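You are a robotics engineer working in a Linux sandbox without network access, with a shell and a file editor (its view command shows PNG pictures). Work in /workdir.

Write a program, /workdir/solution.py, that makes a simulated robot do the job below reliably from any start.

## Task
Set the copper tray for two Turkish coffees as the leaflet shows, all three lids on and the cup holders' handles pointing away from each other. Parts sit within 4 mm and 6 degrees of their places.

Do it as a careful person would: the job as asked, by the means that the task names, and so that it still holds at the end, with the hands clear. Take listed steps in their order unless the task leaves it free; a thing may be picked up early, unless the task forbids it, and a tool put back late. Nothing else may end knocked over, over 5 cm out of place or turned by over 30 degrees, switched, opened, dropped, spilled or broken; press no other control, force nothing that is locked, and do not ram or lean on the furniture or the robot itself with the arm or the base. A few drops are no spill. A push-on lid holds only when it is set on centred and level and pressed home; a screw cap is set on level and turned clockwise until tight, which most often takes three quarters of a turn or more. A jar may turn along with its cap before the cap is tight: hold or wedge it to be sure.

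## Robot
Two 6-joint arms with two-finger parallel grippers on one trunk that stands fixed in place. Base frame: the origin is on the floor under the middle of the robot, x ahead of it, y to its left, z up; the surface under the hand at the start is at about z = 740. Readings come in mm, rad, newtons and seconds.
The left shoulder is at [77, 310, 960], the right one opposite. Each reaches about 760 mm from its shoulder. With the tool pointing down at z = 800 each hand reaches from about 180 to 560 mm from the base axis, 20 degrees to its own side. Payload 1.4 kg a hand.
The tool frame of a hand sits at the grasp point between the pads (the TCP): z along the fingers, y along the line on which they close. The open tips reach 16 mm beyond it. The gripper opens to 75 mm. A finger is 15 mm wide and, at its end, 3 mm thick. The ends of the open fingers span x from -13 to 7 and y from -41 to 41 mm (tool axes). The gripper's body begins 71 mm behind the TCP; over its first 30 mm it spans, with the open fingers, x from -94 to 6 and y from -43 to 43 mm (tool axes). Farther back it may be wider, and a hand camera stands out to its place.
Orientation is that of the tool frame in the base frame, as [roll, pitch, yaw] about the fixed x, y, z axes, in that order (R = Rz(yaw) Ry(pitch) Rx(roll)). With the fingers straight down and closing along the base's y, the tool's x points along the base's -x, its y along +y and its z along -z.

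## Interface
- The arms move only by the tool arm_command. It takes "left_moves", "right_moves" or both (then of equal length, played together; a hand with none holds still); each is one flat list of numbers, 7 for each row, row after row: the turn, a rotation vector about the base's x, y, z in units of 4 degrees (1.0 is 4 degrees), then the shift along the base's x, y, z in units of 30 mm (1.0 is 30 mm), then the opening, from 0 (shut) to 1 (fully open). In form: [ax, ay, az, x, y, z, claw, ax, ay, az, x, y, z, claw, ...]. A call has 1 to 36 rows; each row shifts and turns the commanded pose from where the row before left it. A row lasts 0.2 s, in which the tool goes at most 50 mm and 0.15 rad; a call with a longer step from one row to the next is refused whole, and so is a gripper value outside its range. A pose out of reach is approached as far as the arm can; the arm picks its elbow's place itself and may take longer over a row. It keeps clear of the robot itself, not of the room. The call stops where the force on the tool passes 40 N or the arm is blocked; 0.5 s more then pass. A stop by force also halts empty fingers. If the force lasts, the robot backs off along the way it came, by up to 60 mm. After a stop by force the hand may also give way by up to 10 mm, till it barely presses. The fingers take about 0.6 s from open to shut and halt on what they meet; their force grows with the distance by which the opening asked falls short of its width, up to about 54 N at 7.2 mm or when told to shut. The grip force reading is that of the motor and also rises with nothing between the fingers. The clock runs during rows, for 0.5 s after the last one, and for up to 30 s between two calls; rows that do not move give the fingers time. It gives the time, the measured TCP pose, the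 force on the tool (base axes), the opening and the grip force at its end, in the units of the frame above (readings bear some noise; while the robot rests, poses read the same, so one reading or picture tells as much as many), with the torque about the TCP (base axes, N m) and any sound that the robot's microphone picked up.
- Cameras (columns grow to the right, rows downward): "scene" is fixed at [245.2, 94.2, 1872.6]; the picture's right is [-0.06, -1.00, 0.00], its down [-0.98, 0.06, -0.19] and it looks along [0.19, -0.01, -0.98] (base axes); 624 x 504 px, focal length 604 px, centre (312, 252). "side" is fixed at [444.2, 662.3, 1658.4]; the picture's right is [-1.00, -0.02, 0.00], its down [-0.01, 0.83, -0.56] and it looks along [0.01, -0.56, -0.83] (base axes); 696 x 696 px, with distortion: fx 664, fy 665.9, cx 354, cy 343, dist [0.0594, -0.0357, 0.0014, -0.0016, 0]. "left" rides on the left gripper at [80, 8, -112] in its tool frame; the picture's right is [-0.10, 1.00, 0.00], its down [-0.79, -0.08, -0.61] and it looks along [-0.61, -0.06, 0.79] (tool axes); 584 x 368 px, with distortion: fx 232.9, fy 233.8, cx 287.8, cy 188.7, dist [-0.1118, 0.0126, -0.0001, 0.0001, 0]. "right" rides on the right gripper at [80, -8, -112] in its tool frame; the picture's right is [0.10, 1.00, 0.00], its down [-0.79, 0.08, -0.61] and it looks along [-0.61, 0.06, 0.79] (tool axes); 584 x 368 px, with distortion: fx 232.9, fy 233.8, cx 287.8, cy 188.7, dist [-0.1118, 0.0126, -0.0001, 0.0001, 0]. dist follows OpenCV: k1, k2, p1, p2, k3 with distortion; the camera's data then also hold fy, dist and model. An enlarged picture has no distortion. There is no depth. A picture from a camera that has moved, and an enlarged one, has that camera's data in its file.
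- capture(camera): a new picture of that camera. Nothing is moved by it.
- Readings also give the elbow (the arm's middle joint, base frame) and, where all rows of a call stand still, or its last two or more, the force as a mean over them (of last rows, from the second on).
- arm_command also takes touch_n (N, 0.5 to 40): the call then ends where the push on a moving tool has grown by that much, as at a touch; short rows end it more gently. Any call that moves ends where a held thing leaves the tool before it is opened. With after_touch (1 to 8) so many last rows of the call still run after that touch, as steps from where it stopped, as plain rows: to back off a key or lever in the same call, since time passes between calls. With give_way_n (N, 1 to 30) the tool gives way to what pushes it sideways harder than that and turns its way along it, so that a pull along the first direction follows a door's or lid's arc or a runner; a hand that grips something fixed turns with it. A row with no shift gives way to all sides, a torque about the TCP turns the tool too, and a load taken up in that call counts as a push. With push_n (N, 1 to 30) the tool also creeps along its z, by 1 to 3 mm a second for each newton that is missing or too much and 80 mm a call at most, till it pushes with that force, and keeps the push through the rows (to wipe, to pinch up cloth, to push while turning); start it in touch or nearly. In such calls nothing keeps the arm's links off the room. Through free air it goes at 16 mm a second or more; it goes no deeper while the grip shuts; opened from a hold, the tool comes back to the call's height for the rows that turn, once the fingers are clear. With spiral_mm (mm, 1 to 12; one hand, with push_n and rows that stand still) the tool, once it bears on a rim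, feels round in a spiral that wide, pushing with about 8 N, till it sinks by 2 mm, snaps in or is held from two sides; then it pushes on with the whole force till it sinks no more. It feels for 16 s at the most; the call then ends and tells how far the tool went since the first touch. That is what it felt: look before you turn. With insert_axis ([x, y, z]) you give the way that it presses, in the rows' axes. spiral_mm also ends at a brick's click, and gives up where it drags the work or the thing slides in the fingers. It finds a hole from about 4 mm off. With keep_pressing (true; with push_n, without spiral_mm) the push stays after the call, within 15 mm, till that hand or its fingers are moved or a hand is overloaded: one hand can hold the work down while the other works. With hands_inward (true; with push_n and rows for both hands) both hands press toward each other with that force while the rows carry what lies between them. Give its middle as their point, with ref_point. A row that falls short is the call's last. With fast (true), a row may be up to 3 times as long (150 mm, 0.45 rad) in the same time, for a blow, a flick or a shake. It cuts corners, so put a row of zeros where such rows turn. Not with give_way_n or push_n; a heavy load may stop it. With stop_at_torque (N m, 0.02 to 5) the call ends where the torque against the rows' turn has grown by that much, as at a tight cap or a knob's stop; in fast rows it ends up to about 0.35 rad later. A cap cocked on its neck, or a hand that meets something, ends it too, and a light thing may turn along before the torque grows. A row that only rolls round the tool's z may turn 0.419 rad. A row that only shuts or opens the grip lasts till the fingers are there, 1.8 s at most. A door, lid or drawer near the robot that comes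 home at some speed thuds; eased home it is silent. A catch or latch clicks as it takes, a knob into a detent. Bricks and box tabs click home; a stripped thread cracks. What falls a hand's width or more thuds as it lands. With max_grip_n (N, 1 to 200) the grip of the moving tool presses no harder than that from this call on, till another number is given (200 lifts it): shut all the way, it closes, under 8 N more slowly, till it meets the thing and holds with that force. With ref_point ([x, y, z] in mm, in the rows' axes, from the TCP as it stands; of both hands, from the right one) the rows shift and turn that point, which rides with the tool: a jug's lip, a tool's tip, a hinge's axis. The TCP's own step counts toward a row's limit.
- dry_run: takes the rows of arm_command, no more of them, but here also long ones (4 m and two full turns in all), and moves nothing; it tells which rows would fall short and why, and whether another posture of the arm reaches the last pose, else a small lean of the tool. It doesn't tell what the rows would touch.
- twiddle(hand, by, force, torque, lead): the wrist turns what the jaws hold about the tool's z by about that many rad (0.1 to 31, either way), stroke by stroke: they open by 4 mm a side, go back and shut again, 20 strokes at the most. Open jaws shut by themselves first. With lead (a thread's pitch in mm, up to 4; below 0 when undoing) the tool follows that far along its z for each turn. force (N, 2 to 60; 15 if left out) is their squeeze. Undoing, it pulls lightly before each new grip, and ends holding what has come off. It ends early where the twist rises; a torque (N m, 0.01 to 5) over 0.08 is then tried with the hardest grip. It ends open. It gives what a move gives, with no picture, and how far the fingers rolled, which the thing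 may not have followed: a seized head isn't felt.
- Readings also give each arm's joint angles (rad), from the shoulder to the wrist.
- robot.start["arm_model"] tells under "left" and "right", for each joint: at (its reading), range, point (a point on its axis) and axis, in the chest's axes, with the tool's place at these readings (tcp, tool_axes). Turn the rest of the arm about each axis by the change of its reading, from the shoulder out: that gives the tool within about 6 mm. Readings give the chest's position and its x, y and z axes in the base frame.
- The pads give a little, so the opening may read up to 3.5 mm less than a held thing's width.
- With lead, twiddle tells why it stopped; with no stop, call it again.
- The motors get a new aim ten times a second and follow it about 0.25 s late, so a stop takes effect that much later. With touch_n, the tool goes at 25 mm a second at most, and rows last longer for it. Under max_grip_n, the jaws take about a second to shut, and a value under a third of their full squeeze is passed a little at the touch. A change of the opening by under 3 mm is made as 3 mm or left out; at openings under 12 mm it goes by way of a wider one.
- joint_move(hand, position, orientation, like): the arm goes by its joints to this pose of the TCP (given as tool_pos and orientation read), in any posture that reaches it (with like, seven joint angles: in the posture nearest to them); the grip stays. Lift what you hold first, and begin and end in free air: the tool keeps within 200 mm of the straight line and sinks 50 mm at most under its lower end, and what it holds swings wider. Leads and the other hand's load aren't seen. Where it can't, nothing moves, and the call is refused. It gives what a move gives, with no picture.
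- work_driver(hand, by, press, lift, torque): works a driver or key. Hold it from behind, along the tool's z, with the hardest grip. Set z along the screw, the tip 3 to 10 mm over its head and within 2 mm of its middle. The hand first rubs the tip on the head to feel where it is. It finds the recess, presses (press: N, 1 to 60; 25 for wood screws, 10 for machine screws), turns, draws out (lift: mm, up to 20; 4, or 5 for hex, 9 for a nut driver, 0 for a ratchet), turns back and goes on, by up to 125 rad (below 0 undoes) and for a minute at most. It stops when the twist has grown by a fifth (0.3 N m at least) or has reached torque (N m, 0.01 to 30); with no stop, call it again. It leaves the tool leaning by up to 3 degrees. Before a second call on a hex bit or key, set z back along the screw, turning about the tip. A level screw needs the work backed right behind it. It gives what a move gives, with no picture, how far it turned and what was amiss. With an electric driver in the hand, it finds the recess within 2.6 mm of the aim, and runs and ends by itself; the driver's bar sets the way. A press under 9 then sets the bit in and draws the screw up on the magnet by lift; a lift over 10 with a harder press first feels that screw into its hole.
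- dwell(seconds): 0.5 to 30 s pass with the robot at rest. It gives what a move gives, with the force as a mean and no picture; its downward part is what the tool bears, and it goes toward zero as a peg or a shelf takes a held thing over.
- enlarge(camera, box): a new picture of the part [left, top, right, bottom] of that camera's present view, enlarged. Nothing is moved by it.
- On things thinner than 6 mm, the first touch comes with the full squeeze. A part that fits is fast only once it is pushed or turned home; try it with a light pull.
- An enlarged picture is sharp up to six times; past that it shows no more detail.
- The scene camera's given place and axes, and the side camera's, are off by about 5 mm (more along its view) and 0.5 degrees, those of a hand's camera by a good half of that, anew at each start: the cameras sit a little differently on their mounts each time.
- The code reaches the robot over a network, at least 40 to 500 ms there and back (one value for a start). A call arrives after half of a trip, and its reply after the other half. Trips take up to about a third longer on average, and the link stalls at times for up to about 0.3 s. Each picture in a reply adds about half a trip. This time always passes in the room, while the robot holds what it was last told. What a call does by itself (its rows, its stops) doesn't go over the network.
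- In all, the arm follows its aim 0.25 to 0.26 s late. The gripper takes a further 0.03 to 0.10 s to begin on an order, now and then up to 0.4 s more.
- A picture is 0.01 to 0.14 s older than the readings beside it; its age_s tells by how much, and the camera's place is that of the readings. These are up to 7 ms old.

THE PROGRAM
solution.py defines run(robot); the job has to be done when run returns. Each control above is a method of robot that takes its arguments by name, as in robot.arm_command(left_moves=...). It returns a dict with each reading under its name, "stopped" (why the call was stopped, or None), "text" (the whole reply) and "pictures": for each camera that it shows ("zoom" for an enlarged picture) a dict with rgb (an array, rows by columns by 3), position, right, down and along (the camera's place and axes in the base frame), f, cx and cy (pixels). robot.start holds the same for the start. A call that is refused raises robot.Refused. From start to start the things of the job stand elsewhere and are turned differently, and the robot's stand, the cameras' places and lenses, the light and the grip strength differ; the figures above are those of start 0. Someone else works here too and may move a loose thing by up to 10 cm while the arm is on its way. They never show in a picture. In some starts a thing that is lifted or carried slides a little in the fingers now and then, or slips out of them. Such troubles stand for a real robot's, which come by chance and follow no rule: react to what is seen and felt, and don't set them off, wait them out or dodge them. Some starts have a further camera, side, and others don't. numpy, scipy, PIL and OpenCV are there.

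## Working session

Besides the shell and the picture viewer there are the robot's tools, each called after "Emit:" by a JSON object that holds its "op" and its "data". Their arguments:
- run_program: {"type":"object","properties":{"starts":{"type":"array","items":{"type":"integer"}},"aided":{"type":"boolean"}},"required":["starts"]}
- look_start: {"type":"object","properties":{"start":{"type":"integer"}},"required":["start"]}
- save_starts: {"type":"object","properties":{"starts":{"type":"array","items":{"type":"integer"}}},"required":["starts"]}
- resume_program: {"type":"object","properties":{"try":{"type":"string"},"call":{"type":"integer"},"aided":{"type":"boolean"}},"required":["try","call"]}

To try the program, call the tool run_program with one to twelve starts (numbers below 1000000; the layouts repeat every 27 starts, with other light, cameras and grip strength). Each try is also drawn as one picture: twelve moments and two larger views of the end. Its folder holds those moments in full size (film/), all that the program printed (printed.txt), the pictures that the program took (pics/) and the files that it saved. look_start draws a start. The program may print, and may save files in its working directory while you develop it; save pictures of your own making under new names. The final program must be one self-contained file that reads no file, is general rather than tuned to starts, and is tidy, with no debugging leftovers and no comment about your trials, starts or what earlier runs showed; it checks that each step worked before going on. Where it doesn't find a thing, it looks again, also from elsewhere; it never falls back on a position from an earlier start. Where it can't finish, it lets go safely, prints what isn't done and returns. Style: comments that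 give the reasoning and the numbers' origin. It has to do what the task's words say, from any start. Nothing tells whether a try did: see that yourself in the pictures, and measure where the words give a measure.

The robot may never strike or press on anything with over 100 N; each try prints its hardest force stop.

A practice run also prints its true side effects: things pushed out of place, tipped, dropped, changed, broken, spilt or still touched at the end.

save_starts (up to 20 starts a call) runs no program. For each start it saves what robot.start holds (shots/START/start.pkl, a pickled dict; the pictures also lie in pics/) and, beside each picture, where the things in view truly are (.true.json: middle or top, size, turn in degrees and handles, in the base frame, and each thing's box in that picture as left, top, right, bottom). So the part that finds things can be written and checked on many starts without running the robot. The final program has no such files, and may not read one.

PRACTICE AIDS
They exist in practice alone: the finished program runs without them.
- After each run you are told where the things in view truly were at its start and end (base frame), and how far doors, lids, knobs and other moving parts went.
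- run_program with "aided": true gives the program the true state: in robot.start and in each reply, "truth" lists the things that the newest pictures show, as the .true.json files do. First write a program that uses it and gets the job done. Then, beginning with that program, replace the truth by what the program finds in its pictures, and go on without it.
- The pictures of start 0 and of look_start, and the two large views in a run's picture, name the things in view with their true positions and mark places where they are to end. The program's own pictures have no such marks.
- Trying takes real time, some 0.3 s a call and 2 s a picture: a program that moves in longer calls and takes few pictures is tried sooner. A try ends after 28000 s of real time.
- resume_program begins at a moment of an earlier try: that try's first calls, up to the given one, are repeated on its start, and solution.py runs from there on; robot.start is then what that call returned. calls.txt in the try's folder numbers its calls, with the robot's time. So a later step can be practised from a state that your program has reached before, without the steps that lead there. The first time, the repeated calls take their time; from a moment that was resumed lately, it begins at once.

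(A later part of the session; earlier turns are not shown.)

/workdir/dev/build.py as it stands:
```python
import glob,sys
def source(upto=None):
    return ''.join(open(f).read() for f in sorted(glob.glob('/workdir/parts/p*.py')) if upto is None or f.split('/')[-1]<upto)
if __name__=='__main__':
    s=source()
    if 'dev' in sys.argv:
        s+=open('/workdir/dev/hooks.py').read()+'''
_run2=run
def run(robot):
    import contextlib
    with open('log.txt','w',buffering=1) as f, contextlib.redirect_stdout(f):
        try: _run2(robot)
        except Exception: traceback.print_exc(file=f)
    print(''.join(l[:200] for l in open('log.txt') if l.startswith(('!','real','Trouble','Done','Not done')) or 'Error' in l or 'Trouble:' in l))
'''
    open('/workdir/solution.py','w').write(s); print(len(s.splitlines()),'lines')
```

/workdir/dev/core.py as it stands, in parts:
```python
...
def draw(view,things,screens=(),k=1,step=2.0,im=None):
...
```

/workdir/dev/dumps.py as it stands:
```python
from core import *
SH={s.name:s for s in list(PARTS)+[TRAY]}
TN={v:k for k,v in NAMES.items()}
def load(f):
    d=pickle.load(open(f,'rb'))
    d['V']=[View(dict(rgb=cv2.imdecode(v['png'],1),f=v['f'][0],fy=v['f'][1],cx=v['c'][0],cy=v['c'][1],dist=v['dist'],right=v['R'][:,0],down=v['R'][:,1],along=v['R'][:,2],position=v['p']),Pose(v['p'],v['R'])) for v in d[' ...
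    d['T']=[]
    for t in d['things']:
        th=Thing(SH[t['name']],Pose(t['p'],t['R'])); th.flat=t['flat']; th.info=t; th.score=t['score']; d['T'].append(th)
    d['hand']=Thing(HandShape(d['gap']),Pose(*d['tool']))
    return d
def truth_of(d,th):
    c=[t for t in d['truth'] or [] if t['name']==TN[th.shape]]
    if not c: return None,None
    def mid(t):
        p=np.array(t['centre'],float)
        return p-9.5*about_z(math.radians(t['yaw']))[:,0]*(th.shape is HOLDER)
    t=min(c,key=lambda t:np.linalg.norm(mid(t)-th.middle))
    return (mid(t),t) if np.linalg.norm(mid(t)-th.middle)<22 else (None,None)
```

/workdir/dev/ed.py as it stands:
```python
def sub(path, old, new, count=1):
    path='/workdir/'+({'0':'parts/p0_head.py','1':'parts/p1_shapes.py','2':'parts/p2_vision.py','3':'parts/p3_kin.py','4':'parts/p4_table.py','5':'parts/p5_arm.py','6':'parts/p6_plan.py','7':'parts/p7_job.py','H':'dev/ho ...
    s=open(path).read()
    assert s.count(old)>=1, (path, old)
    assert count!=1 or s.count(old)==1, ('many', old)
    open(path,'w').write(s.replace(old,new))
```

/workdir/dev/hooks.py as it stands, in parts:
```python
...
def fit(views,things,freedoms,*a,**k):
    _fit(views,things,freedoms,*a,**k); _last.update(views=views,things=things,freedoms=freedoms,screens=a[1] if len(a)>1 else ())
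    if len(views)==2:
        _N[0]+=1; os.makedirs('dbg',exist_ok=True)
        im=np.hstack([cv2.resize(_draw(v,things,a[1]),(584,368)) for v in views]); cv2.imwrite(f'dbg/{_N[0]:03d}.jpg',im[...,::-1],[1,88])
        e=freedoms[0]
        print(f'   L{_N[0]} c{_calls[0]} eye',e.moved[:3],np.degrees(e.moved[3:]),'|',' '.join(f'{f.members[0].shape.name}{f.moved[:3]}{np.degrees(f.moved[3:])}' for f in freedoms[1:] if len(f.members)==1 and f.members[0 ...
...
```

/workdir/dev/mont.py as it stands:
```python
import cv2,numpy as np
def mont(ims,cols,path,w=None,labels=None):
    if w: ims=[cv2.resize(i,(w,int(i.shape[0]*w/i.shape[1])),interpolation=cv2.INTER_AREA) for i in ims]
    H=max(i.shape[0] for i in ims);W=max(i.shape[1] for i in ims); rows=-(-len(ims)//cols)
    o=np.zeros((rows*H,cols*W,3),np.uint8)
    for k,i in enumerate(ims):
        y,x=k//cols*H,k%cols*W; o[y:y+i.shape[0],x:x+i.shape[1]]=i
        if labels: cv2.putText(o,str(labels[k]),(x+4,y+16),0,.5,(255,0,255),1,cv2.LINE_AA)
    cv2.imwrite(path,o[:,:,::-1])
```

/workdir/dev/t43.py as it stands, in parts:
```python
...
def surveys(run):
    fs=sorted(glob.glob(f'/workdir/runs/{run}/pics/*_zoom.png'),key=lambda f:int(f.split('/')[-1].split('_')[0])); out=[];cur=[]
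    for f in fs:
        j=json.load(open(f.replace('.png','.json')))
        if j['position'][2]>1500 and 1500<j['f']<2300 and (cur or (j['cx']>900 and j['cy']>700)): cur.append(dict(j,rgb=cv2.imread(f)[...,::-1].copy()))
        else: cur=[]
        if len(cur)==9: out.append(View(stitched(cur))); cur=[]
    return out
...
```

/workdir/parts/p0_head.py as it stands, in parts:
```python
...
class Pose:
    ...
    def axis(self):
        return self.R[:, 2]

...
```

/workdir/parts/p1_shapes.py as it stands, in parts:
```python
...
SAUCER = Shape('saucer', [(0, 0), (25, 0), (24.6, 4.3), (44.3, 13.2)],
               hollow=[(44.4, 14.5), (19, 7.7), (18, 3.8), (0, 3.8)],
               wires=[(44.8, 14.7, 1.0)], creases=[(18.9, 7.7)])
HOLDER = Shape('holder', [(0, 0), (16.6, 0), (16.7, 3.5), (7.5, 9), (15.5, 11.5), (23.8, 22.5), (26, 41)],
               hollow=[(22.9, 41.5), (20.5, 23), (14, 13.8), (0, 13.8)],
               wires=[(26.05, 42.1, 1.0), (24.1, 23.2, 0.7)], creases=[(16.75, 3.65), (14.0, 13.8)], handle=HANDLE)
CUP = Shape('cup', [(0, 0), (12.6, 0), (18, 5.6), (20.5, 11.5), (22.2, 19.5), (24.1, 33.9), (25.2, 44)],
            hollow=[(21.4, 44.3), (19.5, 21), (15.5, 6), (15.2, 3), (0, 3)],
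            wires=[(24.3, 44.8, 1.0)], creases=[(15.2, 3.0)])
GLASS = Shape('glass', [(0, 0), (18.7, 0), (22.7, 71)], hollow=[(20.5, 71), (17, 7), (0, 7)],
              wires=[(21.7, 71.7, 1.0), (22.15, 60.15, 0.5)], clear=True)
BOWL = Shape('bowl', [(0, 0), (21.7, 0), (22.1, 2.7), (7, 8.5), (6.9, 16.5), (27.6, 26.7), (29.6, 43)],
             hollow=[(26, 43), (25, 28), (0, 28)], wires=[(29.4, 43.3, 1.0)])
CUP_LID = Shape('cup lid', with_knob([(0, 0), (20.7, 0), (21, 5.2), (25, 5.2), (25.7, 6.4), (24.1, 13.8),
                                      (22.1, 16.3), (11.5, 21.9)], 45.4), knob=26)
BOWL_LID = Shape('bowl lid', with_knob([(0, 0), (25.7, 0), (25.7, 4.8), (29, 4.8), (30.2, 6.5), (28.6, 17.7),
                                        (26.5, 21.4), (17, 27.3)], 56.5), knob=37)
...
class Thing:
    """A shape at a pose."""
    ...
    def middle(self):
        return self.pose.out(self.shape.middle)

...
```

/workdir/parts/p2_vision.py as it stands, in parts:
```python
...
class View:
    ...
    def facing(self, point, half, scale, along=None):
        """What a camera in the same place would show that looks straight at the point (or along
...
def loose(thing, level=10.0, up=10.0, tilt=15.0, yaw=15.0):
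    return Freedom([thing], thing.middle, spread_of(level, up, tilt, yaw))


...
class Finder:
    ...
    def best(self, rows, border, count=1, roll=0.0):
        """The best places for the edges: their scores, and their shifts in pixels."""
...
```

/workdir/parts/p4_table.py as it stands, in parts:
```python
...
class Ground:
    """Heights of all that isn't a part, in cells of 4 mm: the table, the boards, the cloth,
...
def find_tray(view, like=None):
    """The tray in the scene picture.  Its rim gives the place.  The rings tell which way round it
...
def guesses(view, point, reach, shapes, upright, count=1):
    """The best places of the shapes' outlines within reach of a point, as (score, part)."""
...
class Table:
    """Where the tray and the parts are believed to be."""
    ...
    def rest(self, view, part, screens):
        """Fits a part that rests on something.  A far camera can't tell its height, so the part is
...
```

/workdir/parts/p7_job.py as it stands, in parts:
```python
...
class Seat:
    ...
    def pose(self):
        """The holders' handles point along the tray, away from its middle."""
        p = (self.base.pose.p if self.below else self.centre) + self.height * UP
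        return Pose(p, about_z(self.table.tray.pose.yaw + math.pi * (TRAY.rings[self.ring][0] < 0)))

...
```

View /workdir/pics/a.png

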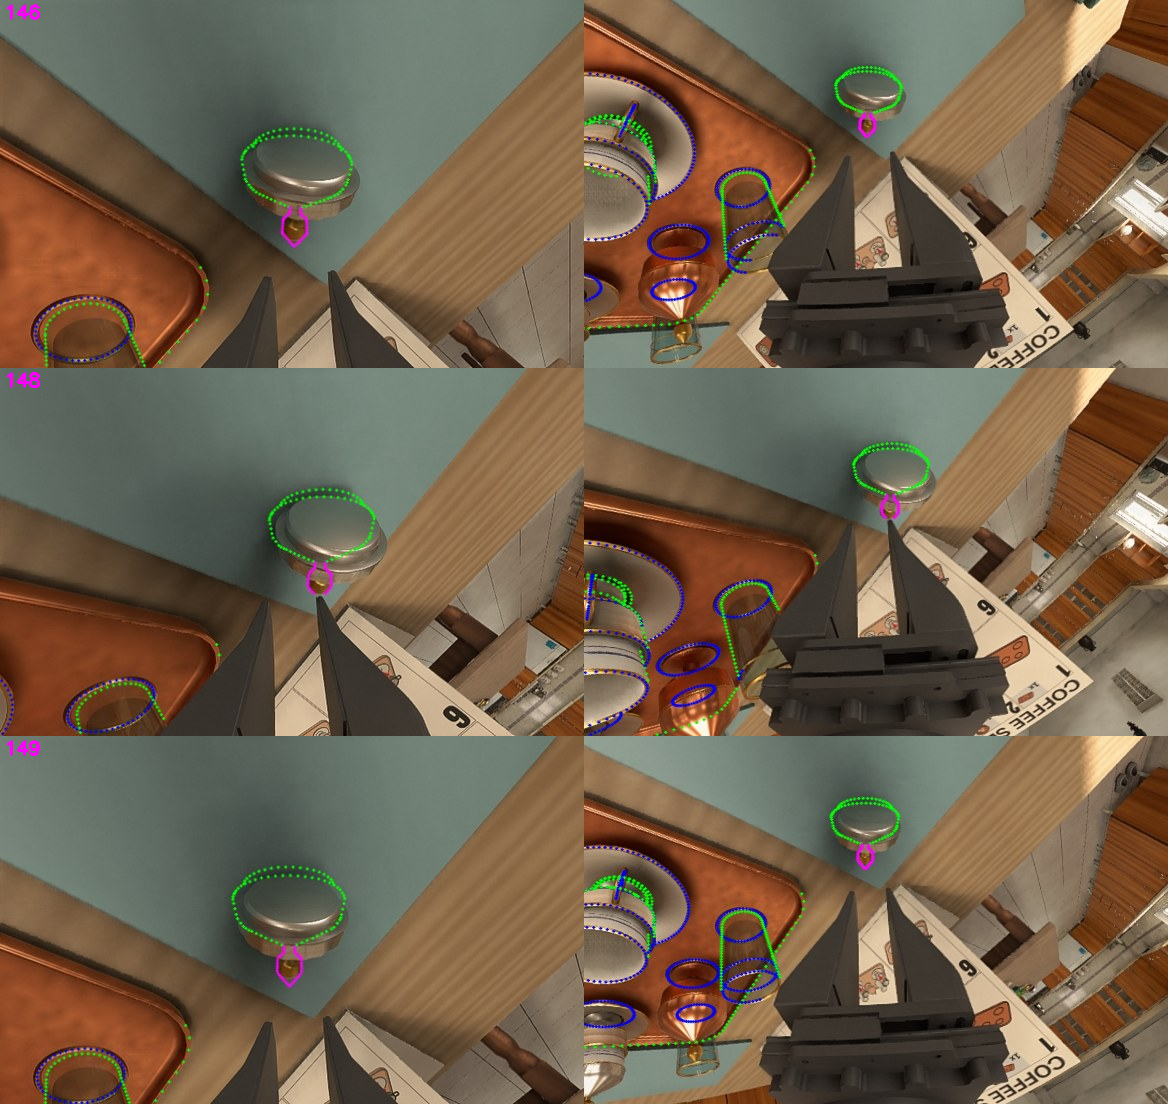

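```bash
cd /workdir/dev; cat core.py | head -40; cat > t52.py <<'E'
from dumps import *
import glob
print([round(math.degrees(r)) for r in CUP_LID.rests],[round(math.degrees(r)) for r in BOWL_LID.rests],[round(math.degrees(r)) for r in CUP.rests],[round(math.degrees(r)) for r in SAUCER.rests],[round(math.degrees(r)) for r in HOLDER.rests],[round(math.degrees(r)) for r in BOWL.rests],[round(math.degrees(r)) for r in GLASS.rests])
for n in range(136,154):
    try: d=load(f'/workdir/runs/036_start75/dump/{n:03d}.pkl')
    except Exception as e: continue
    print(n,[(t['centre'],t['yaw'],t['tilt']) for t in d['truth'] if t['name']=='small cup lid'],[(th.middle.round(1),round(th.tilt),round(math.degrees(math.atan2(th.pose.axis[1],th.pose.axis[0])))) for th in d['T'] if th.shape is CUP_LID and th.info['target']])
E
python t52.py; grep -n "SURVEY" ../runs/036_start75/log.txt | sed 's/.*\(cup lid\[6[^;]*\).*/\1/' | cut -c1-100
```

```text
import sys,pickle,glob,time; sys.path.insert(0,'/workdir/dev')
import build as _b
for _f in sorted(glob.glob('/workdir/parts/p*.py')): exec(compile(open(_f).read(),_f,'exec'),globals())
from mont import mont
np.set_printoptions(precision=2,suppress=True,linewidth=170)
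NAMES={'metal saucer':SAUCER,'cup holder':HOLDER,'porcelain cup':CUP,'small cup lid':CUP_LID,'small water glass':GLASS,'footed sweet bowl':BOWL,'large sweet lid':BOWL_LID,'copper coffee tray':TRAY}
def from_truth(t):
    sh=NAMES[t['name']]; R=about_z(np.radians(t['yaw'])); c=np.array(t['centre'])
    if sh is TRAY: return Thing(sh,Pose([c[0],c[1],740],R))
    if sh is HOLDER: c=c-R[:,0]*9.5
    return Thing(sh,Pose(c-[0,0,sh.height/2] if t['tilt'] else [c[0],c[1],t['foot_top_z'][0]],R))
def draw(view,things,screens=(),k=1,step=2.0,im=None):
    im=cv2.resize(view.rgb,None,fx=k,fy=k,interpolation=cv2.INTER_CUBIC) if im is None else im
    for t in things:
        rows=t.edges(view.pose.p,step,screens)
        if not len(rows): continue
        uv,n,sc,_=view.across(rows); uv=uv+n*(rows[:,10]*sc*(rows[:,9]==PLAIN))[:,None]
        for (u,v),kind,ok in zip(uv*k,rows[:,9],view.shows(rows[:,:3])):
            if ok: cv2.circle(im,(int((u-.5)*16),int((v-.5)*16)),14,[(0,255,0),(0,0,255),(255,0,255)][int(kind)],-1,cv2.LINE_AA,4)
    return im
[126, 0, 50] [126, 0] [180, 0, 46, 78, 82] [180, 0] [180, 0, 72] [180, 0, 78] [180, 0, 87]
136 [([557.0, 391.0, 770.0], -60.0, 0), ([480.0, -71.0, 823.0], -25.0, 0)] [(array([561.9, 404.3, 770.7]), 0, -96)]
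137 [([557.0, 391.0, 770.0], -60.0, 0), ([480.0, -71.0, 823.0], -25.0, 0)] [(array([561.8, 404.2, 770.7]), 0, -96)]
138 [([553.0, 391.0, 789.0], -59.0, 0), ([480.0, -71.0, 823.0], -25.0, 0)] [(array([559.1, 403.2, 791.4]), 0, -51)]
139 [([602.0, 222.0, 772.0], -146.0, 95), ([480.0, -71.0, 823.0], -25.0, 0)] [(array([608.5, 234.1, 770.4]), 50, -69)]
140 [([602.0, 222.0, 772.0], -146.0, 95), ([480.0, -71.0, 823.0], -25.0, 0)] [(array([609.5, 235.4, 768.3]), 52, -72)]
141 [([602.0, 222.0, 772.0], -146.0, 95), ([480.0, -71.0, 823.0], -25.0, 0)] [(array([612.3, 235.4, 765.8]), 44, -85)]
142 [([602.0, 222.0, 772.0], -146.0, 95), ([480.0, -71.0, 823.0], -25.0, 0)] [(array([608.5, 233.8, 770.3]), 50, -72)]
143 [([602.0, 222.0, 772.0], -146.0, 95), ([480.0, -71.0, 823.0], -25.0, 0)] [(array([610.1, 235.4, 768.4]), 51, -76)]
144 [([602.0, 222.0, 772.0], -146.0, 95), ([480.0, -71.0, 823.0], -25.0, 0)] []
145 [([602.0, 222.0, 772.0], -146.0, 95), ([480.0, -71.0, 823.0], -25.0, 0)] []
146 [([602.0, 222.0, 772.0], -146.0, 95), ([480.0, -71.0, 823.0], -25.0, 0)] [(array([609.7, 234.4, 770.1]), 51, -69)]
147 [([614.0, 233.0, 772.0], -141.0, 95), ([480.0, -71.0, 823.0], -25.0, 0)] [(array([609.5, 237.8, 770.1]), 49, -68)]
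148 [([614.0, 233.0, 772.0], -141.0, 95), ([480.0, -71.0, 823.0], -25.0, 0)] [(array([621.6, 245.6, 768.5]), 50, -82)]
149 [([615.0, 234.0, 772.0], -141.0, 95), ([480.0, -71.0, 823.0], -25.0, 0)] [(array([616.2, 247.1, 778.4]), 51, -69)]
150 [([615.0, 234.0, 772.0], -141.0, 95), ([480.0, -71.0, 823.0], -25.0, 0)] [(array([616.3, 247.6, 778.4]), 51, -69)]
151 [([615.0, 234.0, 772.0], -141.0, 95), ([480.0, -71.0, 823.0], -25.0, 0)] []
152 [([615.0, 234.0, 772.0], -141.0, 95), ([480.0, -71.0, 823.0], -25.0, 0)] []
153 [([615.0, 234.0, 772.0], -141.0, 95), ([480.0, -71.0, 823.0], -25.0, 0)] [(array([619.8, 249.5, 778.4]), 51, -71)]
1:SURVEY c23 t69 tray [525.1  26.9 740. ] -90 saucer[463, 271, 756] 0.92/0.92; saucer[406, -186, 761
cup lid[608, 233, 774] 0.71/0.88 T53 MISSING []
cup lid[608, 233, 774] 0.71/0.88 T53 MISSING []
cup lid[608, 233, 775] 0.71/0.88 T53 MISSING []
cup lid[619, 246, 778] 0.54/0.83 T51 MISSING []
cup lid[619, 246, 778] 0.54/0.84 T51 MISSING []
cup lid[619, 246, 778] 0.55/0.86 T51 MISSING []
```

```bash
cd /workdir; cat parts/p6_plan.py
```

```text
# ------------------------------------------------------------------ choosing grasps and ways

class Hold:
    """How a part is held: at a point of its frame, where it is so wide, and with that point so far
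    along the tool's z.  The fingers open by room to each side.  Till it is down to entry mm over
    its seat, the part is still free to move sideways."""

    def __init__(self, point, width, along, room, entry=7.0, taper=0.0):
        self.point, self.width, self.along = np.array(point, float), width, along
        self.entry, self.taper = entry, taper
        self.opening = min(OPEN, width + 2 * room)
        self.narrow = min(self.opening, max(18.0, width + 1.2 * room))       # where there is little room

    def fits(self, gap):
        """Whether fingers shut to this gap have the part between them.  The pads give by up to 3.5 mm."""
        return max(self.width - self.taper - 4.5, 1.2) < gap < self.width + 3


HOLDS = {
    # Vessels are held by the rim.  Only 19 mm of a cup stand out of its holder.
    BOWL: Hold([0, 0, 43], 59.7, 2, 9), GLASS: Hold([0, 0, 70], 45.6, -4, 10, taper=7),
    HOLDER: Hold([0, 0, 41], 54.0, 2, 9), CUP: Hold([0, 0, 44], 50.6, 3, 10, entry=19),
    # Lids are held by the knob.
    BOWL_LID: Hold([0, 0, 46], 11.4, 6, 12), CUP_LID: Hold([0, 0, 35], 11.4, 6, 12),
    # A saucer is wider than the hand opens, so its edge is pinched from above and below, 11 mm deep.
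    SAUCER: Hold([0, 45.6, 14.5], 2.6, HandShape.tip - 11, 7.7)}
WALL = math.radians(22)      # the slope of a saucer's wall
HOVER = 55.0                 # the first look at a part is from this far
RELAY = 8.0                  # the cost of setting a part down on the way


class Stance:
    """How a grip stands to a resting part: turned about the part's axis.  The hand can't lie as
    flat as a saucer's wall, so there it is steeper by a slant, and the pinch tips the saucer by as
    much.  open places the grip while the fingers are open, shut places the part while it is held."""

    def __init__(self, azimuth, slant=0.0):
        self.slant = slant
        self.open = self.shut = Pose(R=about_z(azimuth))
        if slant:                      # the lower fingertip has to clear the ground, so it stays 3.5 mm off the rim
            hold, tip = HOLDS[SAUCER], turn([slant, 0, 0])
            aside = (hold.opening / 2 - 3.5) * np.array([0, -math.sin(WALL), math.cos(WALL)])
            self.open = self.open * Pose(aside).turned(tip, hold.point)
            self.shut = self.shut * Pose().turned(tip, np.array([0, -SAUCER.foot, 0]))


TURNS = [Stance(a) for a in np.radians(np.arange(0, 360, 5))]
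SLANTS = [Stance(a, s) for a in np.radians(np.arange(0, 360, 10)) for s in np.radians([8, 15, 22, 29])]


def stances_of(shape):
    return SLANTS if shape is SAUCER else TURNS


def opening_for(shape, pose):
    """Beside a lying part, a leaning hand's lower finger is soon down on the table."""
    return HOLDS[shape].opening if pose.axis[2] > 0.7 else HOLDS[shape].width + 8


def grips_of(shape, upright):
    """Poses of the tool in the part's frame, with the hand leaning by various angles.  The tips
    reach only 6 mm past the axis of a lying part."""
    hold = HOLDS[shape]
    along = hold.along if upright else HandShape.tip - 6
    if shape is SAUCER:                # either finger may be the upper one
        return [Pose(hold.point - R @ [0.5, 0, hold.along], R)
                for tilt in np.radians([-30, -15, 0, 15, 30]) for flip in (0, math.pi)
                for R in [turn([WALL - math.pi / 2, 0, 0]) @ lean(0, tilt) @ about_z(flip)]]
    grips = []
    for tilt in np.radians(np.arange(-60, 61, 7.5) if upright else np.arange(-160, 161, 10)):
        # From the side a glass is held lower; one that lies far off may be in reach only at its foot.
        lowers = [0] if shape is not GLASS else [18 * abs(math.sin(tilt))] if abs(tilt) < 1.6 else [18, 56]
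        grips += [Pose(hold.point - lower * UP - lean(0, tilt) @ [-1, 0, along], lean(0, tilt)) for lower in lowers]
    return grips


def away(shape, R):
    """The way in which the empty hand comes to a part and leaves it: half up and half along the
    fingers; from under a saucer's rim only along the fingers."""
    up = UP - R[..., 2:, 1] * R[..., 1]            # as far as that isn't toward a finger
    return unit(up * (shape is not SAUCER) - R[..., 2])


def grasp_costs(table, arm, part, pose, grips, opening, stances):
    """How awkward it is to hold the part at that pose, for each grip and each stance.  Infinite
    where the arm doesn't reach or the hand would touch something."""
    frames = [pose * stance.open for stance in stances]
    axes = np.array([frame.R for frame in frames])
    R = axes @ np.array([grip.R for grip in grips])[:, None]
    p = np.einsum('sij,gj->gsi', axes, np.array([grip.p for grip in grips])) + [frame.p for frame in frames]
    ways = np.stack([p + d * away(part.shape, R) for d in (0, 12, 30, HOVER)] + [p + d * UP for d in (15, 35)])
    slack = arm.joints(ways, np.broadcast_to(R, (len(ways), *R.shape)))[1].min(axis=0)
    balls = HandShape(opening).balls(arm.mount.p)
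    gap = np.where((slack > 0.04) & (R[..., 2, 2] < -0.3), np.inf, -1.0)
    if part.shape is HOLDER:           # the pads shut at least 30 degrees away from the handle
        gap[np.abs(R[..., 1] @ pose.R[:, 0]) > 0.88] = -1

    def narrow(way, rows, room):
        good = gap > 1
        if good.any():
            centres = way[good, None] + rows[:, :3] @ R[good].transpose(0, 2, 1)
            gap[good] = np.minimum(gap[good], room(centres, rows[:, 3]))
    # The hand's body keeps off the part itself.  At a saucer or a lying part the tips may all but touch the ground.
    narrow(p, balls[balls[:, 2] < -25], lambda c, r: 8 + (part.shape.distance(pose.into(c), False) - r).min(axis=1))
    for way in ways[:2] if part.shape is HOLDER else []:
        narrow(way, balls[balls[:, 2] > -35], lambda c, r: handle_distance(pose.into(c)).min(axis=1) - 3)
    tips = (balls[:, 2] > -5) & (part.shape is SAUCER or pose.axis[2] < 0.7)
    if tips.any():
        narrow(p, balls[tips], lambda c, r: (table.clearance(c, r, [part]) + 2) ** 3 / 2 + 1)
    for way in ways:
        narrow(way, balls[~tips], lambda c, r: table.clearance(c, r, [part]))
    tilt, slant = np.arccos(np.clip(-R[..., 2, 2], -1, 1)), np.array([stance.slant for stance in stances])
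    cost = ((tilt / 0.75) ** 2 + (slant / 0.35) ** 2 + (np.maximum(0.3 - slack, 0) / 0.18) ** 2
            + (np.maximum(14 - gap, 0) / 7) ** 2 + (np.maximum(5 - gap, 0) / 2) ** 2)
    return np.where(gap > 1, cost, np.inf)


def free_spots(table, part):
    """Level places near the robot with room for the part and the fingers, well apart."""
    x, y = np.mgrid[240:580:20, -380:381:20].reshape(2, -1)
    points = np.c_[x, y, np.full(len(x), TABLE)].astype(float)
    room = np.full(len(points), 110.0)
    for other in table.parts:
        if other is not part:
            room = np.minimum(room, np.linalg.norm((points - other.middle)[:, :2], axis=1) - other.shape.bound)
    spots = []
    for k in np.argsort(-room + 0.2 * np.abs(x - 340), kind='stable'):
        point, radius = points[k], part.shape.bound
        point[2], level = table.ground.support(point, radius)
        if (level and room[k] > radius + 20 and not table.on_tray(point, radius + 10) and len(spots) < 9
                and all(np.linalg.norm(point - spot) > 100 for spot in spots)):
            spots.append(point)
    return spots


def relay_poses(table, part):
    """Ways to set the part down on the table: standing, or lying as it does, turned any way."""
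    poses = []
    for spot in free_spots(table, part):
        poses.append(Pose(spot))
        if part.lying:
            for stance in TURNS[::9]:
                pose = Pose(R=stance.open.R @ part.pose.R)
                poses.append(pose.shifted([*(spot - pose.out(part.shape.middle))[:2], spot[2] + part.shape.drop(pose.R)]))
    return poses


class Move:
    """One carrying of a part: the arm, its grip and stance, and a place on the table (None for the seat)."""

    def __init__(self, cost, part, arm, grip, stance, relay):
        self.cost, self.part, self.arm, self.grip, self.stance, self.relay = cost, part, arm, grip, stance, relay


def first_move(table, arms, part, goal, relays=True):
    """The first move of the least awkward way to bring a part to the goal, or just out of the way
    if there is none.  A part that lies, or that no one grasp takes to its seat, is set down on the
    table once or twice on the way."""
    grips, stances, hold = grips_of(part.shape, not part.lying), stances_of(part.shape), HOLDS[part.shape]

    def costs(pose, opening):
        return np.array([grasp_costs(table, arm, part, pose, grips, opening, stances) for arm in arms])

    def kept(cost):
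        """A round part may be let go in any stance; a holder keeps the one it is taken with."""
        return cost if part.shape is HOLDER else cost.min(axis=-1, keepdims=True)

    def move(total, relay):
        a, g, s = np.unravel_index(total.argmin(), total.shape)
        return Move(total.min(), part, arms[a], grips[g], stances[s], relay)
    take = costs(part.pose, opening_for(part.shape, part.pose))
    put = kept(costs(goal, hold.narrow) if goal else take + np.inf)
    best = move(take + put, None)
    if best.cost < RELAY + 2 or not relays or not np.isfinite(take).any():
        return best
    poses, stops = [], []
    for pose in relay_poses(table, part):
        cost = costs(pose, opening_for(part.shape, pose))
        for t in range(0, len(TURNS), 6) if part.shape is HOLDER and pose.axis[2] > 0.99 else [0]:
            poses.append(pose * TURNS[t].open)
            stops.append(kept(np.roll(cost, -t, axis=-1)))
    if not stops:
        return best
    flat = np.array(stops).reshape(len(stops), -1)
    onward = RELAY + (flat + put.ravel()).min(axis=1) if goal else np.zeros(len(stops))
    onward = np.minimum(onward, [RELAY + ((flat + stop).min(axis=1) + onward).min() for stop in flat])
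    return min([best] + [move(take + stop + rest, pose) for pose, stop, rest in zip(poses, stops, onward)],
               key=lambda m: m.cost)


def raised(arm, pose, height):
    """The pose lifted to that height, and drawn toward the shoulder where it would be out of reach."""
    if height <= pose.p[2]:
        return pose
    inward = unit((shoulder(arm.side) - pose.p) * [1, 1, 0])
    p = np.array([*pose.p[:2], height]) + np.arange(0, 160, 10)[:, None] * inward
    slack = arm.joints(p, np.broadcast_to(pose.R, (len(p), 3, 3)))[1]
    return Pose(p[np.argmax(np.minimum(slack, 0.04))], pose.R)


def way_to(table, arm, goal):
    """Rows of joint readings from the present pose up, across and down to the goal, as low as
    leaves 20 mm of room.  The joints turn evenly on the way across, so all of it is in reach."""
    balls = HandShape(max(arm.gap, arm.opening)).balls(arm.mount.p)
    if arm.held:
        load = arm.grip.out(arm.held.shape.hull_points())
        balls = np.vstack([balls, np.c_[load, np.zeros(len(load))]])

    def room(poses):
        if table is None:
            return math.inf
        return table.clearance(np.array([pose.out(balls[:, :3]) for pose in poses]), balls[:, 3], [arm.held]).min()
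    wanted, ways = min(20, room([arm.tool, goal]) - 2), []
    # The empty hand flies higher than any loose part stands, since one may have been moved.
    lowest = max(min(arm.tool.p[2], goal.p[2]), 0 if arm.held else TABLE + 120)
    for height in np.arange(min(lowest, 1020), 1030, 15):
        first, last = raised(arm, arm.tool, height), raised(arm, goal, height)
        across = []
        for share, q in zip(np.linspace(0, 1, 24), np.linspace(*arm.readings_for([first, last]), 24)):
            pose = arm.tool_at(q)
            if arm.held:               # the load doesn't swing out of its tilt
                axis = unit(((1 - share) * first.R + share * last.R) @ arm.grip.axis)
                level = pose.turned(swing(pose.R @ arm.grip.axis, axis), pose.p)
                pose = level if axis[2] > 0.9 and arm.joints(level.p, level.R)[1] > 0 else pose
            across.append(raised(arm, pose, height))
        legs = [[arm.tool, first], across, [last, goal]]
        gap = min(room([pose for leg in legs for pose in eased(leg, 15)]) - wanted, room(across[5:-5]) - 20)
        ways.append((gap, legs))
        if gap >= 0:
            break
    legs = max(ways, key=lambda way: way[0])[1]
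    return arm.readings_for([pose for leg in legs for pose in eased(leg, 28 if arm.held else 40)])
```

```bash
cd /workdir; cp -r parts parts_bak5; cat dev/t43.py; cat dev/ed.py; sed -n 268,274p parts/p2_vision.py; sed -n 1,30p parts/p4_table.py; grep -n "rests" parts/*; ls runs/036_start75 runs/036_start75/pics | head -30; grep -n -B12 -A12 "^Trouble" runs/036_start75/log.txt | head -60 | cut -c1-250
```

```text
from core import *
import json
def surveys(run):
    fs=sorted(glob.glob(f'/workdir/runs/{run}/pics/*_zoom.png'),key=lambda f:int(f.split('/')[-1].split('_')[0])); out=[];cur=[]
    for f in fs:
        j=json.load(open(f.replace('.png','.json')))
        if j['position'][2]>1500 and 1500<j['f']<2300 and (cur or (j['cx']>900 and j['cy']>700)): cur.append(dict(j,rgb=cv2.imread(f)[...,::-1].copy()))
        else: cur=[]
        if len(cur)==9: out.append(View(stitched(cur))); cur=[]
    return out
if __name__=='__main__':
    S=surveys(sys.argv[1]); print(len(S)); ims=[]
    for v in (S[0],S[-1]):
        g=Ground(v); print([ (x,int(g.heights[g.index([x,-47])])) for x in range(620,800,15)])
        w=v.facing(np.array([720,50,740.]),280,1.0,along=-UP); im=w.rgb.copy()
        for lv in (750,790): 
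            P=np.c_[g.x.ravel(),g.y.ravel(),g.heights.ravel()][(np.abs(g.heights.ravel()-lv)<3)&(lv>760)|(np.abs(g.heights.ravel()-743)<2.9)]
            for u in w.project(P)[0]: cv2.circle(im,(int(u[0]),int(u[1])),1,(255,0,255),-1)
        ims.append(im)
    cv2.imwrite('/workdir/pics/a.png',np.hstack(ims)[...,::-1])
def sub(path, old, new, count=1):
    path='/workdir/'+({'0':'parts/p0_head.py','1':'parts/p1_shapes.py','2':'parts/p2_vision.py','3':'parts/p3_kin.py','4':'parts/p4_table.py','5':'parts/p5_arm.py','6':'parts/p6_plan.py','7':'parts/p7_job.py','H':'dev/hooks.py'}.get(str(path),path))
    s=open(path).read()
    assert s.count(old)>=1, (path, old)
    assert count!=1 or s.count(old)==1, ('many', old)
    open(path,'w').write(s.replace(old,new))
        """The best places for the edges: their scores, and their shifts in pixels."""
        scores, found = self.scores(rows, border, roll), []
        for _ in range(count):
            _, value, _, (x, y) = cv2.minMaxLoc(scores)
            found.append((value, np.array([x, y]) + border - self.view.size / 2))
            cv2.circle(scores, (x, y), 12, -1.0, -1)
        return found


# ------------------------------------------------------------------ the map of the table

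PARTS = {BOWL: 1, BOWL_LID: 1, GLASS: 2, SAUCER: 2, HOLDER: 2, CUP: 2, CUP_LID: 2}     # from the leaflet


class Ground:
    """Heights of all that isn't a part, in cells of 4 mm: the table, the boards, the cloth,
    the leaflet and the robot's own bench."""

    cell, corner, shape = 4.0, np.array([60.0, -800.0]), (235, 400)

    def __init__(self, view):
        self.x, self.y = (np.indices(self.shape) + 0.5) * self.cell + self.corner[:, None, None]
        points = np.c_[self.x.ravel(), self.y.ravel(), np.full(self.x.size, TABLE + BOARD / 2)]
        uv = view.project(points)[0].reshape(*self.shape, 2)
        shown = view.shows(points, 3).reshape(self.shape)
        data = view.sample(cv2.blur(view.data, (5, 5)), uv)
        # Hues count from the wood's, which fills most of the middle of the table.
        middle = shown & (self.x > 200) & (self.x < 700) & (np.abs(self.y) < 500)
        green = np.where(shown, np.percentile(data[middle, 1], 55) - data[..., 1], 0)
        # The boards are 0.5 greener than it, the cloth about 1; it may go on outside the picture.
        cloth = cv2.morphologyEx(np.uint8(green > 0.76), cv2.MORPH_OPEN, np.ones((7, 7)))
        cloth = cv2.morphologyEx(cloth, cv2.MORPH_CLOSE, np.ones((7, 7)))
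        cloth |= cv2.dilate(cloth, np.ones((21, 21))) & np.uint8(~shown)
        self.heights = np.full(self.shape, TABLE, np.float32)
        teal = np.where(shown & (cloth == 0), np.clip(green / 0.2 - 1.8, -1, 1), 0).astype(np.float32)
        for _ in range(2):
            board = self.find_board(teal)
parts/p1_shapes.py:64:        self.rests = [math.atan2(abs(dz), dr) for (dr, dz), corner in zip(sides, hull)
parts/p1_shapes.py:298:        rest = min(self.shape.rests, key=lambda rest: abs(rest - tilt))
parts/p4_table.py:125:    return [(a, tilt) for tilt in {round(t * 5) / 5 for t in shape.rests if t > 0.5}
parts/p4_table.py:197:        """The height that a part rests on, and whether that is sure to be level.  A lying part touches
parts/p4_table.py:218:        """Fits a part that rests on something.  A far camera can't tell its height, so the part is
runs/036_start75:
calls.txt
dbg
dump
film
film.png
follow.pkl
log.txt
pics
printed.txt
solution.py
table.pkl

runs/036_start75/pics:
000_left.json
000_left.png
000_right.json
000_right.png
000_scene.json
000_scene.png
000_side.json
000_side.png
004_zoom.json
004_zoom.png
005_zoom.json
005_zoom.png
006_zoom.json
006_zoom.png
007_zoom.json
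007_zoom.png
358-   L133 c609 eye [ 0.   0.1 -0.1] [-0.2  0.1  0. ] | saucer[-0.3  0.   0. ][ 0.  0. -0.] cup lid[-0.3  0.1  0.2][-0.3 -0.4  0. ] cup[ 0.1 -0.5 -0. ][ 0. -0. -0.] holder[ 0. -0.  0.][-0.  -0.  -0.7] | tray:0.63/162 saucer:0.74/79 saucer:0.67/72 bo
359-      = holder est[-1.  -0.6 29.2] T0.0 true[-1.5  0.3 29. ] T0 ; cup lid est[-0.3  0.5 85. ] T0.4 true[-1.   1.1 83. ] T0 ; saucer est[-0.5 -0.3 11.7] T0.0 true[-1.   0.1 12. ] T0 ; cup est[ 0.5  0.9 44.4] T0.0 true[-1.   0.1 44. ] T0 tray [517.
360-   L134 c612 eye [-0.1 -0.   0.3] [-0.1 -0.1  0. ] | cup lid[-0.2  0.3  0. ][-0. -0. -0.] | tray:0.58/175 saucer:0.72/80 saucer:0.73/79 bowl lid:0.71/104 cup lid:0.82/97 cup:0.66/54 cup:0.36/35 holder:0.60/127 glass:0.57/153 bowl:0.51/79 holder:0
361-      = cup lid est[-0.8 -0.  83.6] T0.0 true[-1.   1.1 83. ] T0 tray [517.  16.] -90.0 view [-0.3 -0.3 -0.9]
362-PUT c612 cup lid ok [-1.   1.3  0. ] tilt 0.0 score 0.82 yaw 0.0
363-CHOOSE c612 t1236 cup lid [562.4 403.1 770.7] left cost 0.1 lean 8 saucer- None
364-   L135 c618 eye [0.  0.  0.1] [-0.1  0.1 -0. ] | cup lid[-0.1 -0.1 -0. ][ 0. -0. -0.] | cup lid:0.81/98
365-   L136 c621 eye [ 0.2 -0.9  0.2] [-0.1  0.1 -0. ] | cup lid[-0.3  1.4 -0. ][ 0. -0. -0.] | cup lid:0.79/90
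366-   L137 c624 eye [ 0.1  0.1 -0.2] [-0.1 -0.   0. ] | cup lid[-0.1 -0.1  0. ][0. 0. 0.] | cup lid:0.80/79
367-   trim [-0.6 -0.5  0.7] -> [-0.6  0.8  0.7] 4
368-   fingers 0 gap 11.0
369-   L138 c632 eye [0. 0. 0.] [0. 0. 0.] | cup lid[-0.1 -0.8  0.2][0.2 0.  0. ] | cup lid:0.80/62
370:Trouble: the left arm was stopped: stopped in row 9 (left hand): the held thing left the tool; the commanded pose is now the measured one
371-   fingers 0 gap 0.4
372-   fingers 25.799999999999997 gap 26.2
373-   sits bowl lid bowl 0.88/164 aside 0.9 twist 0.0 tilt 0.0
374-   sits glass glass- 0.70/235 aside 0.9 twist 0.0 tilt 0.0
375-   sits glass glass+ 0.71/235 aside 0.7 twist 0.0 tilt 0.0
376-   sits cup saucer- 0.80/125 aside 0.9 twist 0.0 tilt 0.0
377-   sits holder saucer- 0.63/184 aside 0.9 twist 1.1 tilt 0.0
378-   sits cup lid saucer+ 0.87/147 aside 1.0 twist 0.0 tilt 0.0
379-   sits holder saucer+ 0.71/178 aside 1.1 twist 0.3 tilt 0.0
380-SURVEY c659 t1329 tray [525.7  27.8 740. ] -90 saucer[488, -60, 752] 0.72/0.74; saucer[488, 117, 752] 0.73/0.67; bowl lid[561, 29, 811] 0.88/0.80; cup lid[488, -61, 824] 0.87/0.85; cup[487, 116, 784] 0.80/0.89; cup[489, -61, 784] 0.36/0.02; holde
381-CHOOSE c659 t1329 cup lid [608.  233.4 774.5] left cost 2.5 lean 29 saucer- None
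382-   L139 c662 eye [-0.5  0.3  0.4] [-0.2 -0.1 -0.1] | cup lid[ 0.5  0.6 -4.1][ 0.1 -6.6 -7.5] | tray:0.49/215 saucer:0.78/62 cup:0.66/41 holder:0.74/111 glass:0.56/132 cup lid:0.48/122
383-   L140 c665 eye [-0.6 -1.5 -0.3] [ 0.2 -0.1 -0.2] | cup lid[ 1.   1.3 -2.1][ 2.6 -0.9 -2. ] | tray:0.41/189 saucer:0.73/51 cup:0.76/29 holder:0.68/93 glass:0.64/60 cup lid:0.35/110
384-SEEK cup lid False 0.35->0.44 [ 6.3 -1.1 -4.2] [-5.8 -7.4 -6.8]
385-   L141 c665 eye [-0.1 -0.  -0. ] [ 0. -0.  0.] | cup lid[ 0.4 -0.1 -0.4][-0.3 -0.3 -0.3] | tray:0.41/189 saucer:0.73/51 cup:0.76/29 holder:0.68/93 glass:0.65/60 cup lid:0.45/121
386:Trouble: the cup lid or a thing near it is not where it was
387-   fingers 25.799999999999997 gap 26.2
388-   sits bowl lid bowl 0.88/164 aside 0.9 twist 0.0 tilt 0.0
389-   sits glass glass- 0.70/235 aside 0.9 twist 0.0 tilt 0.0
390-   sits glass glass+ 0.71/235 aside 0.7 twist 0.0 tilt 0.0
391-   sits cup saucer- 0.80/125 aside 0.7 twist 0.0 tilt 0.0
392-   sits holder saucer- 0.63/183 aside 0.9 twist 1.1 tilt 0.0
393-   sits cup lid saucer+ 0.87/147 aside 1.0 twist 0.0 tilt 0.0
394-   sits holder saucer+ 0.70/179 aside 1.0 twist 0.7 tilt 0.0
395-SURVEY c683 t1361 tray [525.7  27.8 740. ] -90 saucer[488, -60, 752] 0.72/0.74; saucer[488, 117, 752] 0.73/0.73; bowl lid[561, 29, 811] 0.88/0.80; cup lid[488, -61, 824] 0.87/0.85; cup[487, 116, 784] 0.80/0.89; cup[489, -61, 784] 0.36/0.02; holde
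396-CHOOSE c683 t1361 cup lid [608.  233.4 774.4] left cost 2.5 lean 30 saucer- None
397-   L142 c686 eye [-0.3  0.6  0.2] [-0.2 -0.1 -0. ] | cup lid[ 0.6  0.4 -4.1][ 0.6 -7.8 -9.3] | tray:0.48/207 saucer:0.79/60 cup:0.68/40 holder:0.75/106 glass:0.57/131 cup lid:0.51/127
398-   L143 c689 eye [-0.8 -1.6 -0.1] [ 0.2 -0.1 -0.2] | cup lid[ 1.6  1.6 -1.9][ 1.9 -1.7 -2.6] | tray:0.39/178 saucer:0.76/48 cup:0.74/30 holder:0.73/66 glass:0.65/56 cup lid:0.39/112
399:Trouble: the cup lid or a thing near it is not where it was
400-   fingers 25.799999999999997 gap 26.2
401-   sits bowl lid bowl 0.88/164 aside 0.9 twist 0.0 tilt 0.0
402-   sits glass glass- 0.70/235 aside 0.9 twist 0.0 tilt 0.0
403-   sits glass glass+ 0.71/235 aside 0.7 twist 0.0 tilt 0.0
404-   sits cup saucer- 0.80/125 aside 0.7 twist 0.0 tilt 0.0
405-   sits holder saucer- 0.63/183 aside 0.9 twist 1.1 tilt 0.0
406-   sits cup lid saucer+ 0.87/147 aside 1.0 twist 0.0 tilt 0.0
407-   sits holder saucer+ 0.71/179 aside 0.9 twist 0.7 tilt 0.0
408-SURVEY c707 t1391 tray [525.7  27.8 740. ] -90 saucer[488, -60, 752] 0.72/0.74; saucer[488, 117, 752] 0.76/0.74; bowl lid[561, 29, 811] 0.88/0.79; cup lid[488, -61, 824] 0.87/0.84; cup[487, 116, 784] 0.80/0.89; cup[489, -61, 784] 0.36/0.02; holde
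409-CHOOSE c707 t1392 cup lid [607.9 233.4 774.5] left cost 2.5 lean 31 saucer- None
410-   L144 c710 eye [ 0.4  0.3 -0. ] [ 0.1 -0.4  0.1] |  | tray:0.75/108 saucer:0.72/70 saucer:0.41/64 bowl lid:0.84/54 cup lid:0.77/45 cup:0.77/46 cup:0.30/23 holder:0.73/81 bowl:0.74/93 holder:0.74/120 glass:0.75/45 cup lid:0.41/117
411-      =  tray [517.  16.] -90.0 view [ 0.4  0.6 -0.7]
412-   L145 c713 eye [ 0.6 -1.   0.8] [ 0.1  0.1 -0.4] |  | tray:0.71/150 saucer:0.77/98 saucer:0.58/88 bowl lid:0.83/106 cup lid:0.78/108 cup:0.78/73 cup:0.30/30 holder:0.62/139 glass:0.40/125 bowl:0.80/75 holder:0.69/132 glass:0.62/148 cup lid:0.45
413-      =  tray [517.  16.] -90.0 view [ 0.7  0.3 -0.7]
414-CHOOSE c713 t1400 cup lid [607.9 233.4 774.5] left cost 2.5 lean 31 saucer- None
415-   L146 c716 eye [ 0.2 -0.5 -1.8] [-0.3  0.1 -0.2] | cup lid[ 1.8  0.9 -4.4][ 0.7 -6.4 -7.8] | tray:0.47/205 saucer:0.79/59 cup:0.70/38 holder:0.75/107 glass:0.59/113 cup lid:0.49/123
416-   L147 c719 eye [-0.  -1.3 -0.6] [ 0.2  0.  -0.1] | cup lid[-0.2  3.4 -0.1][-1.4  0.1  0.7] | tray:0.40/172 saucer:0.73/49 cup:0.77/29 holder:0.69/85 glass:0.68/49 cup lid:0.15/104
417-SEEK cup lid False 0.15->0.40 [12.6  7.7 -1.9] [-0.4 -3.6 -3.9]
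```

```bash
cd /workdir/dev; cat > e.py <<'E'
from ed import sub
sub(1,'''    (r, z) of other circles that show;  knob: height from which the outline is gold.
    """

    def __init__(self, name, outline, hollow=(), wires=(), creases=(), knob=None,
                 handle=None, clear=False):
''','''    (r, z) of other circles that show;  knob: height from which the outline is gold;
    rests: the tilts of its axis (degrees) at which a long side of its convex hull is level.
    """

    def __init__(self, name, outline, rests, hollow=(), wires=(), creases=(), knob=None,
                 handle=None, clear=False):
''')
sub(1,'''        self.outline = np.array(outline, float)
''','''        self.outline, self.rests = np.array(outline, float), np.radians(rests)
''')
sub(1,'''        # It can rest on each long side of its convex hull: the tilts of its axis then.
        hull = cv2.convexHull(np.float32(np.vstack([self.outline, self.outline * [-1, 1]])))[:, 0]
        sides = np.roll(hull, -1, axis=0) - hull
        self.rests = [math.atan2(abs(dz), dr) for (dr, dz), corner in zip(sides, hull)
                      if dz >= 0 and 0 < np.dot(self.middle[1:] - corner, [dr, dz]) < dr * dr + dz * dz]
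''','')
sub(1,"(44.3, 13.2)],\n","(44.3, 13.2)], (0, 180),\n")
sub(1,"(23.8, 22.5), (26, 41)],\n","(23.8, 22.5), (26, 41)], (0, 72, 180),\n")
sub(1,"(24.1, 33.9), (25.2, 44)],\n            hollow","(24.1, 33.9), (25.2, 44)],\n            (0, 46, 80, 180), hollow")
sub(1,"(22.7, 71)], hollow","(22.7, 71)], (0, 87, 180), hollow")
sub(1,"(27.6, 26.7), (29.6, 43)],\n","(27.6, 26.7), (29.6, 43)], (0, 78, 180),\n")
sub(1,"45.4), knob=26)","45.4), (0, 95, 126), knob=26)")
sub(1,"56.5), knob=37)","56.5), (0, 95, 126), knob=37)")
sub(4,"    return [(a, tilt) for tilt in {round(t * 5) / 5 for t in shape.rests if t > 0.5}\n            for a in (np.arange(24) * math.pi / 12 if tilt < 3 else [0.0])]",
"    return [(a, tilt) for tilt in shape.rests[1:] for a in (np.arange(24) * math.pi / 12 if tilt < 3 else [0.0])]")
E
python e.py; cat > t53.py <<'E'
from dumps import *
from t43 import surveys
S=surveys('036_start75'); print(len(S))
v=S[1]; T=Table(Ground(v),find_tray(v)); pt=np.array([608,233,772.])
z=v.facing(pt,70,3.0)
ims=[]
for up in (True,False):
    f=guesses(z,pt,20,[CUP_LID],up)
    for s,p in f[:4]:
        t0=p.tilt; m=T.rest(z,p,[]); print(up,f'{s:.2f} T{t0:.0f} -> T{p.tilt:.0f} az {math.degrees(math.atan2(p.pose.axis[1],p.pose.axis[0])):.0f} merit {m:.2f} {p.score:.2f}/{p.gold:.2f}',p.middle,p.flat)
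        ims.append(draw(z,[p],k=0.7))
        if not up and len(ims)==5: best=p
im2=[]
for n in (139,140,146):
    d=load(f'/workdir/runs/036_start75/dump/{n:03d}.pkl'); p=Thing(CUP_LID,best.pose)
    fit(d['V'],[p],[loose(p,4,4,6,6)],[8,5,3,2,1.5],[d['hand']]); print(n,p.middle,p.tilt,p.score,p.gold)
    im2.append(draw(d['V'][0].facing(p.middle,49,4.0),[p],[d['hand']]))
a=np.vstack([np.hstack(ims[:4]),np.hstack(ims[4:8])]); b=np.hstack(im2); b=cv2.resize(b,(a.shape[1],b.shape[0]))
cv2.imwrite('/workdir/pics/a.png',np.vstack([a,b])[...,::-1])
E
python t53.py
```

```text
7
True 0.36 T18 -> T27 az 54 merit 0.48 0.27/0.43 [609.48 219.46 773.06] False
True 0.36 T18 -> T28 az -35 merit 0.63 0.35/0.55 [607.21 228.48 773.56] False
True 0.35 T18 -> T16 az -114 merit 0.75 0.39/0.72 [614.38 228.11 771.77] False
True 0.31 T18 -> T18 az 144 merit 0.57 0.29/0.56 [615.86 222.32 771.86] False
False 0.53 T95 -> T96 az -44 merit 0.99 0.65/0.69 [610.38 233.32 768.15] False
False 0.36 T95 -> T96 az -44 merit 0.99 0.64/0.69 [610.35 233.32 768.24] False
False 0.33 T95 -> T93 az -51 merit 0.66 0.41/0.52 [610.71 234.92 769.57] False
False 0.31 T126 -> T138 az -105 merit 0.52 0.26/0.51 [628.84 232.32 760.39] False
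139 [609.48 233.04 772.2 ] 95.3281166073317 0.8206143976085181 0.9030231829647278
140 [610.01 234.22 770.54] 89.03231657760428 0.6832547147285583 0.5878431433110773
146 [610.76 233.41 772.42] 95.46398475574932 0.8404283040216972 0.9154486831832405
```

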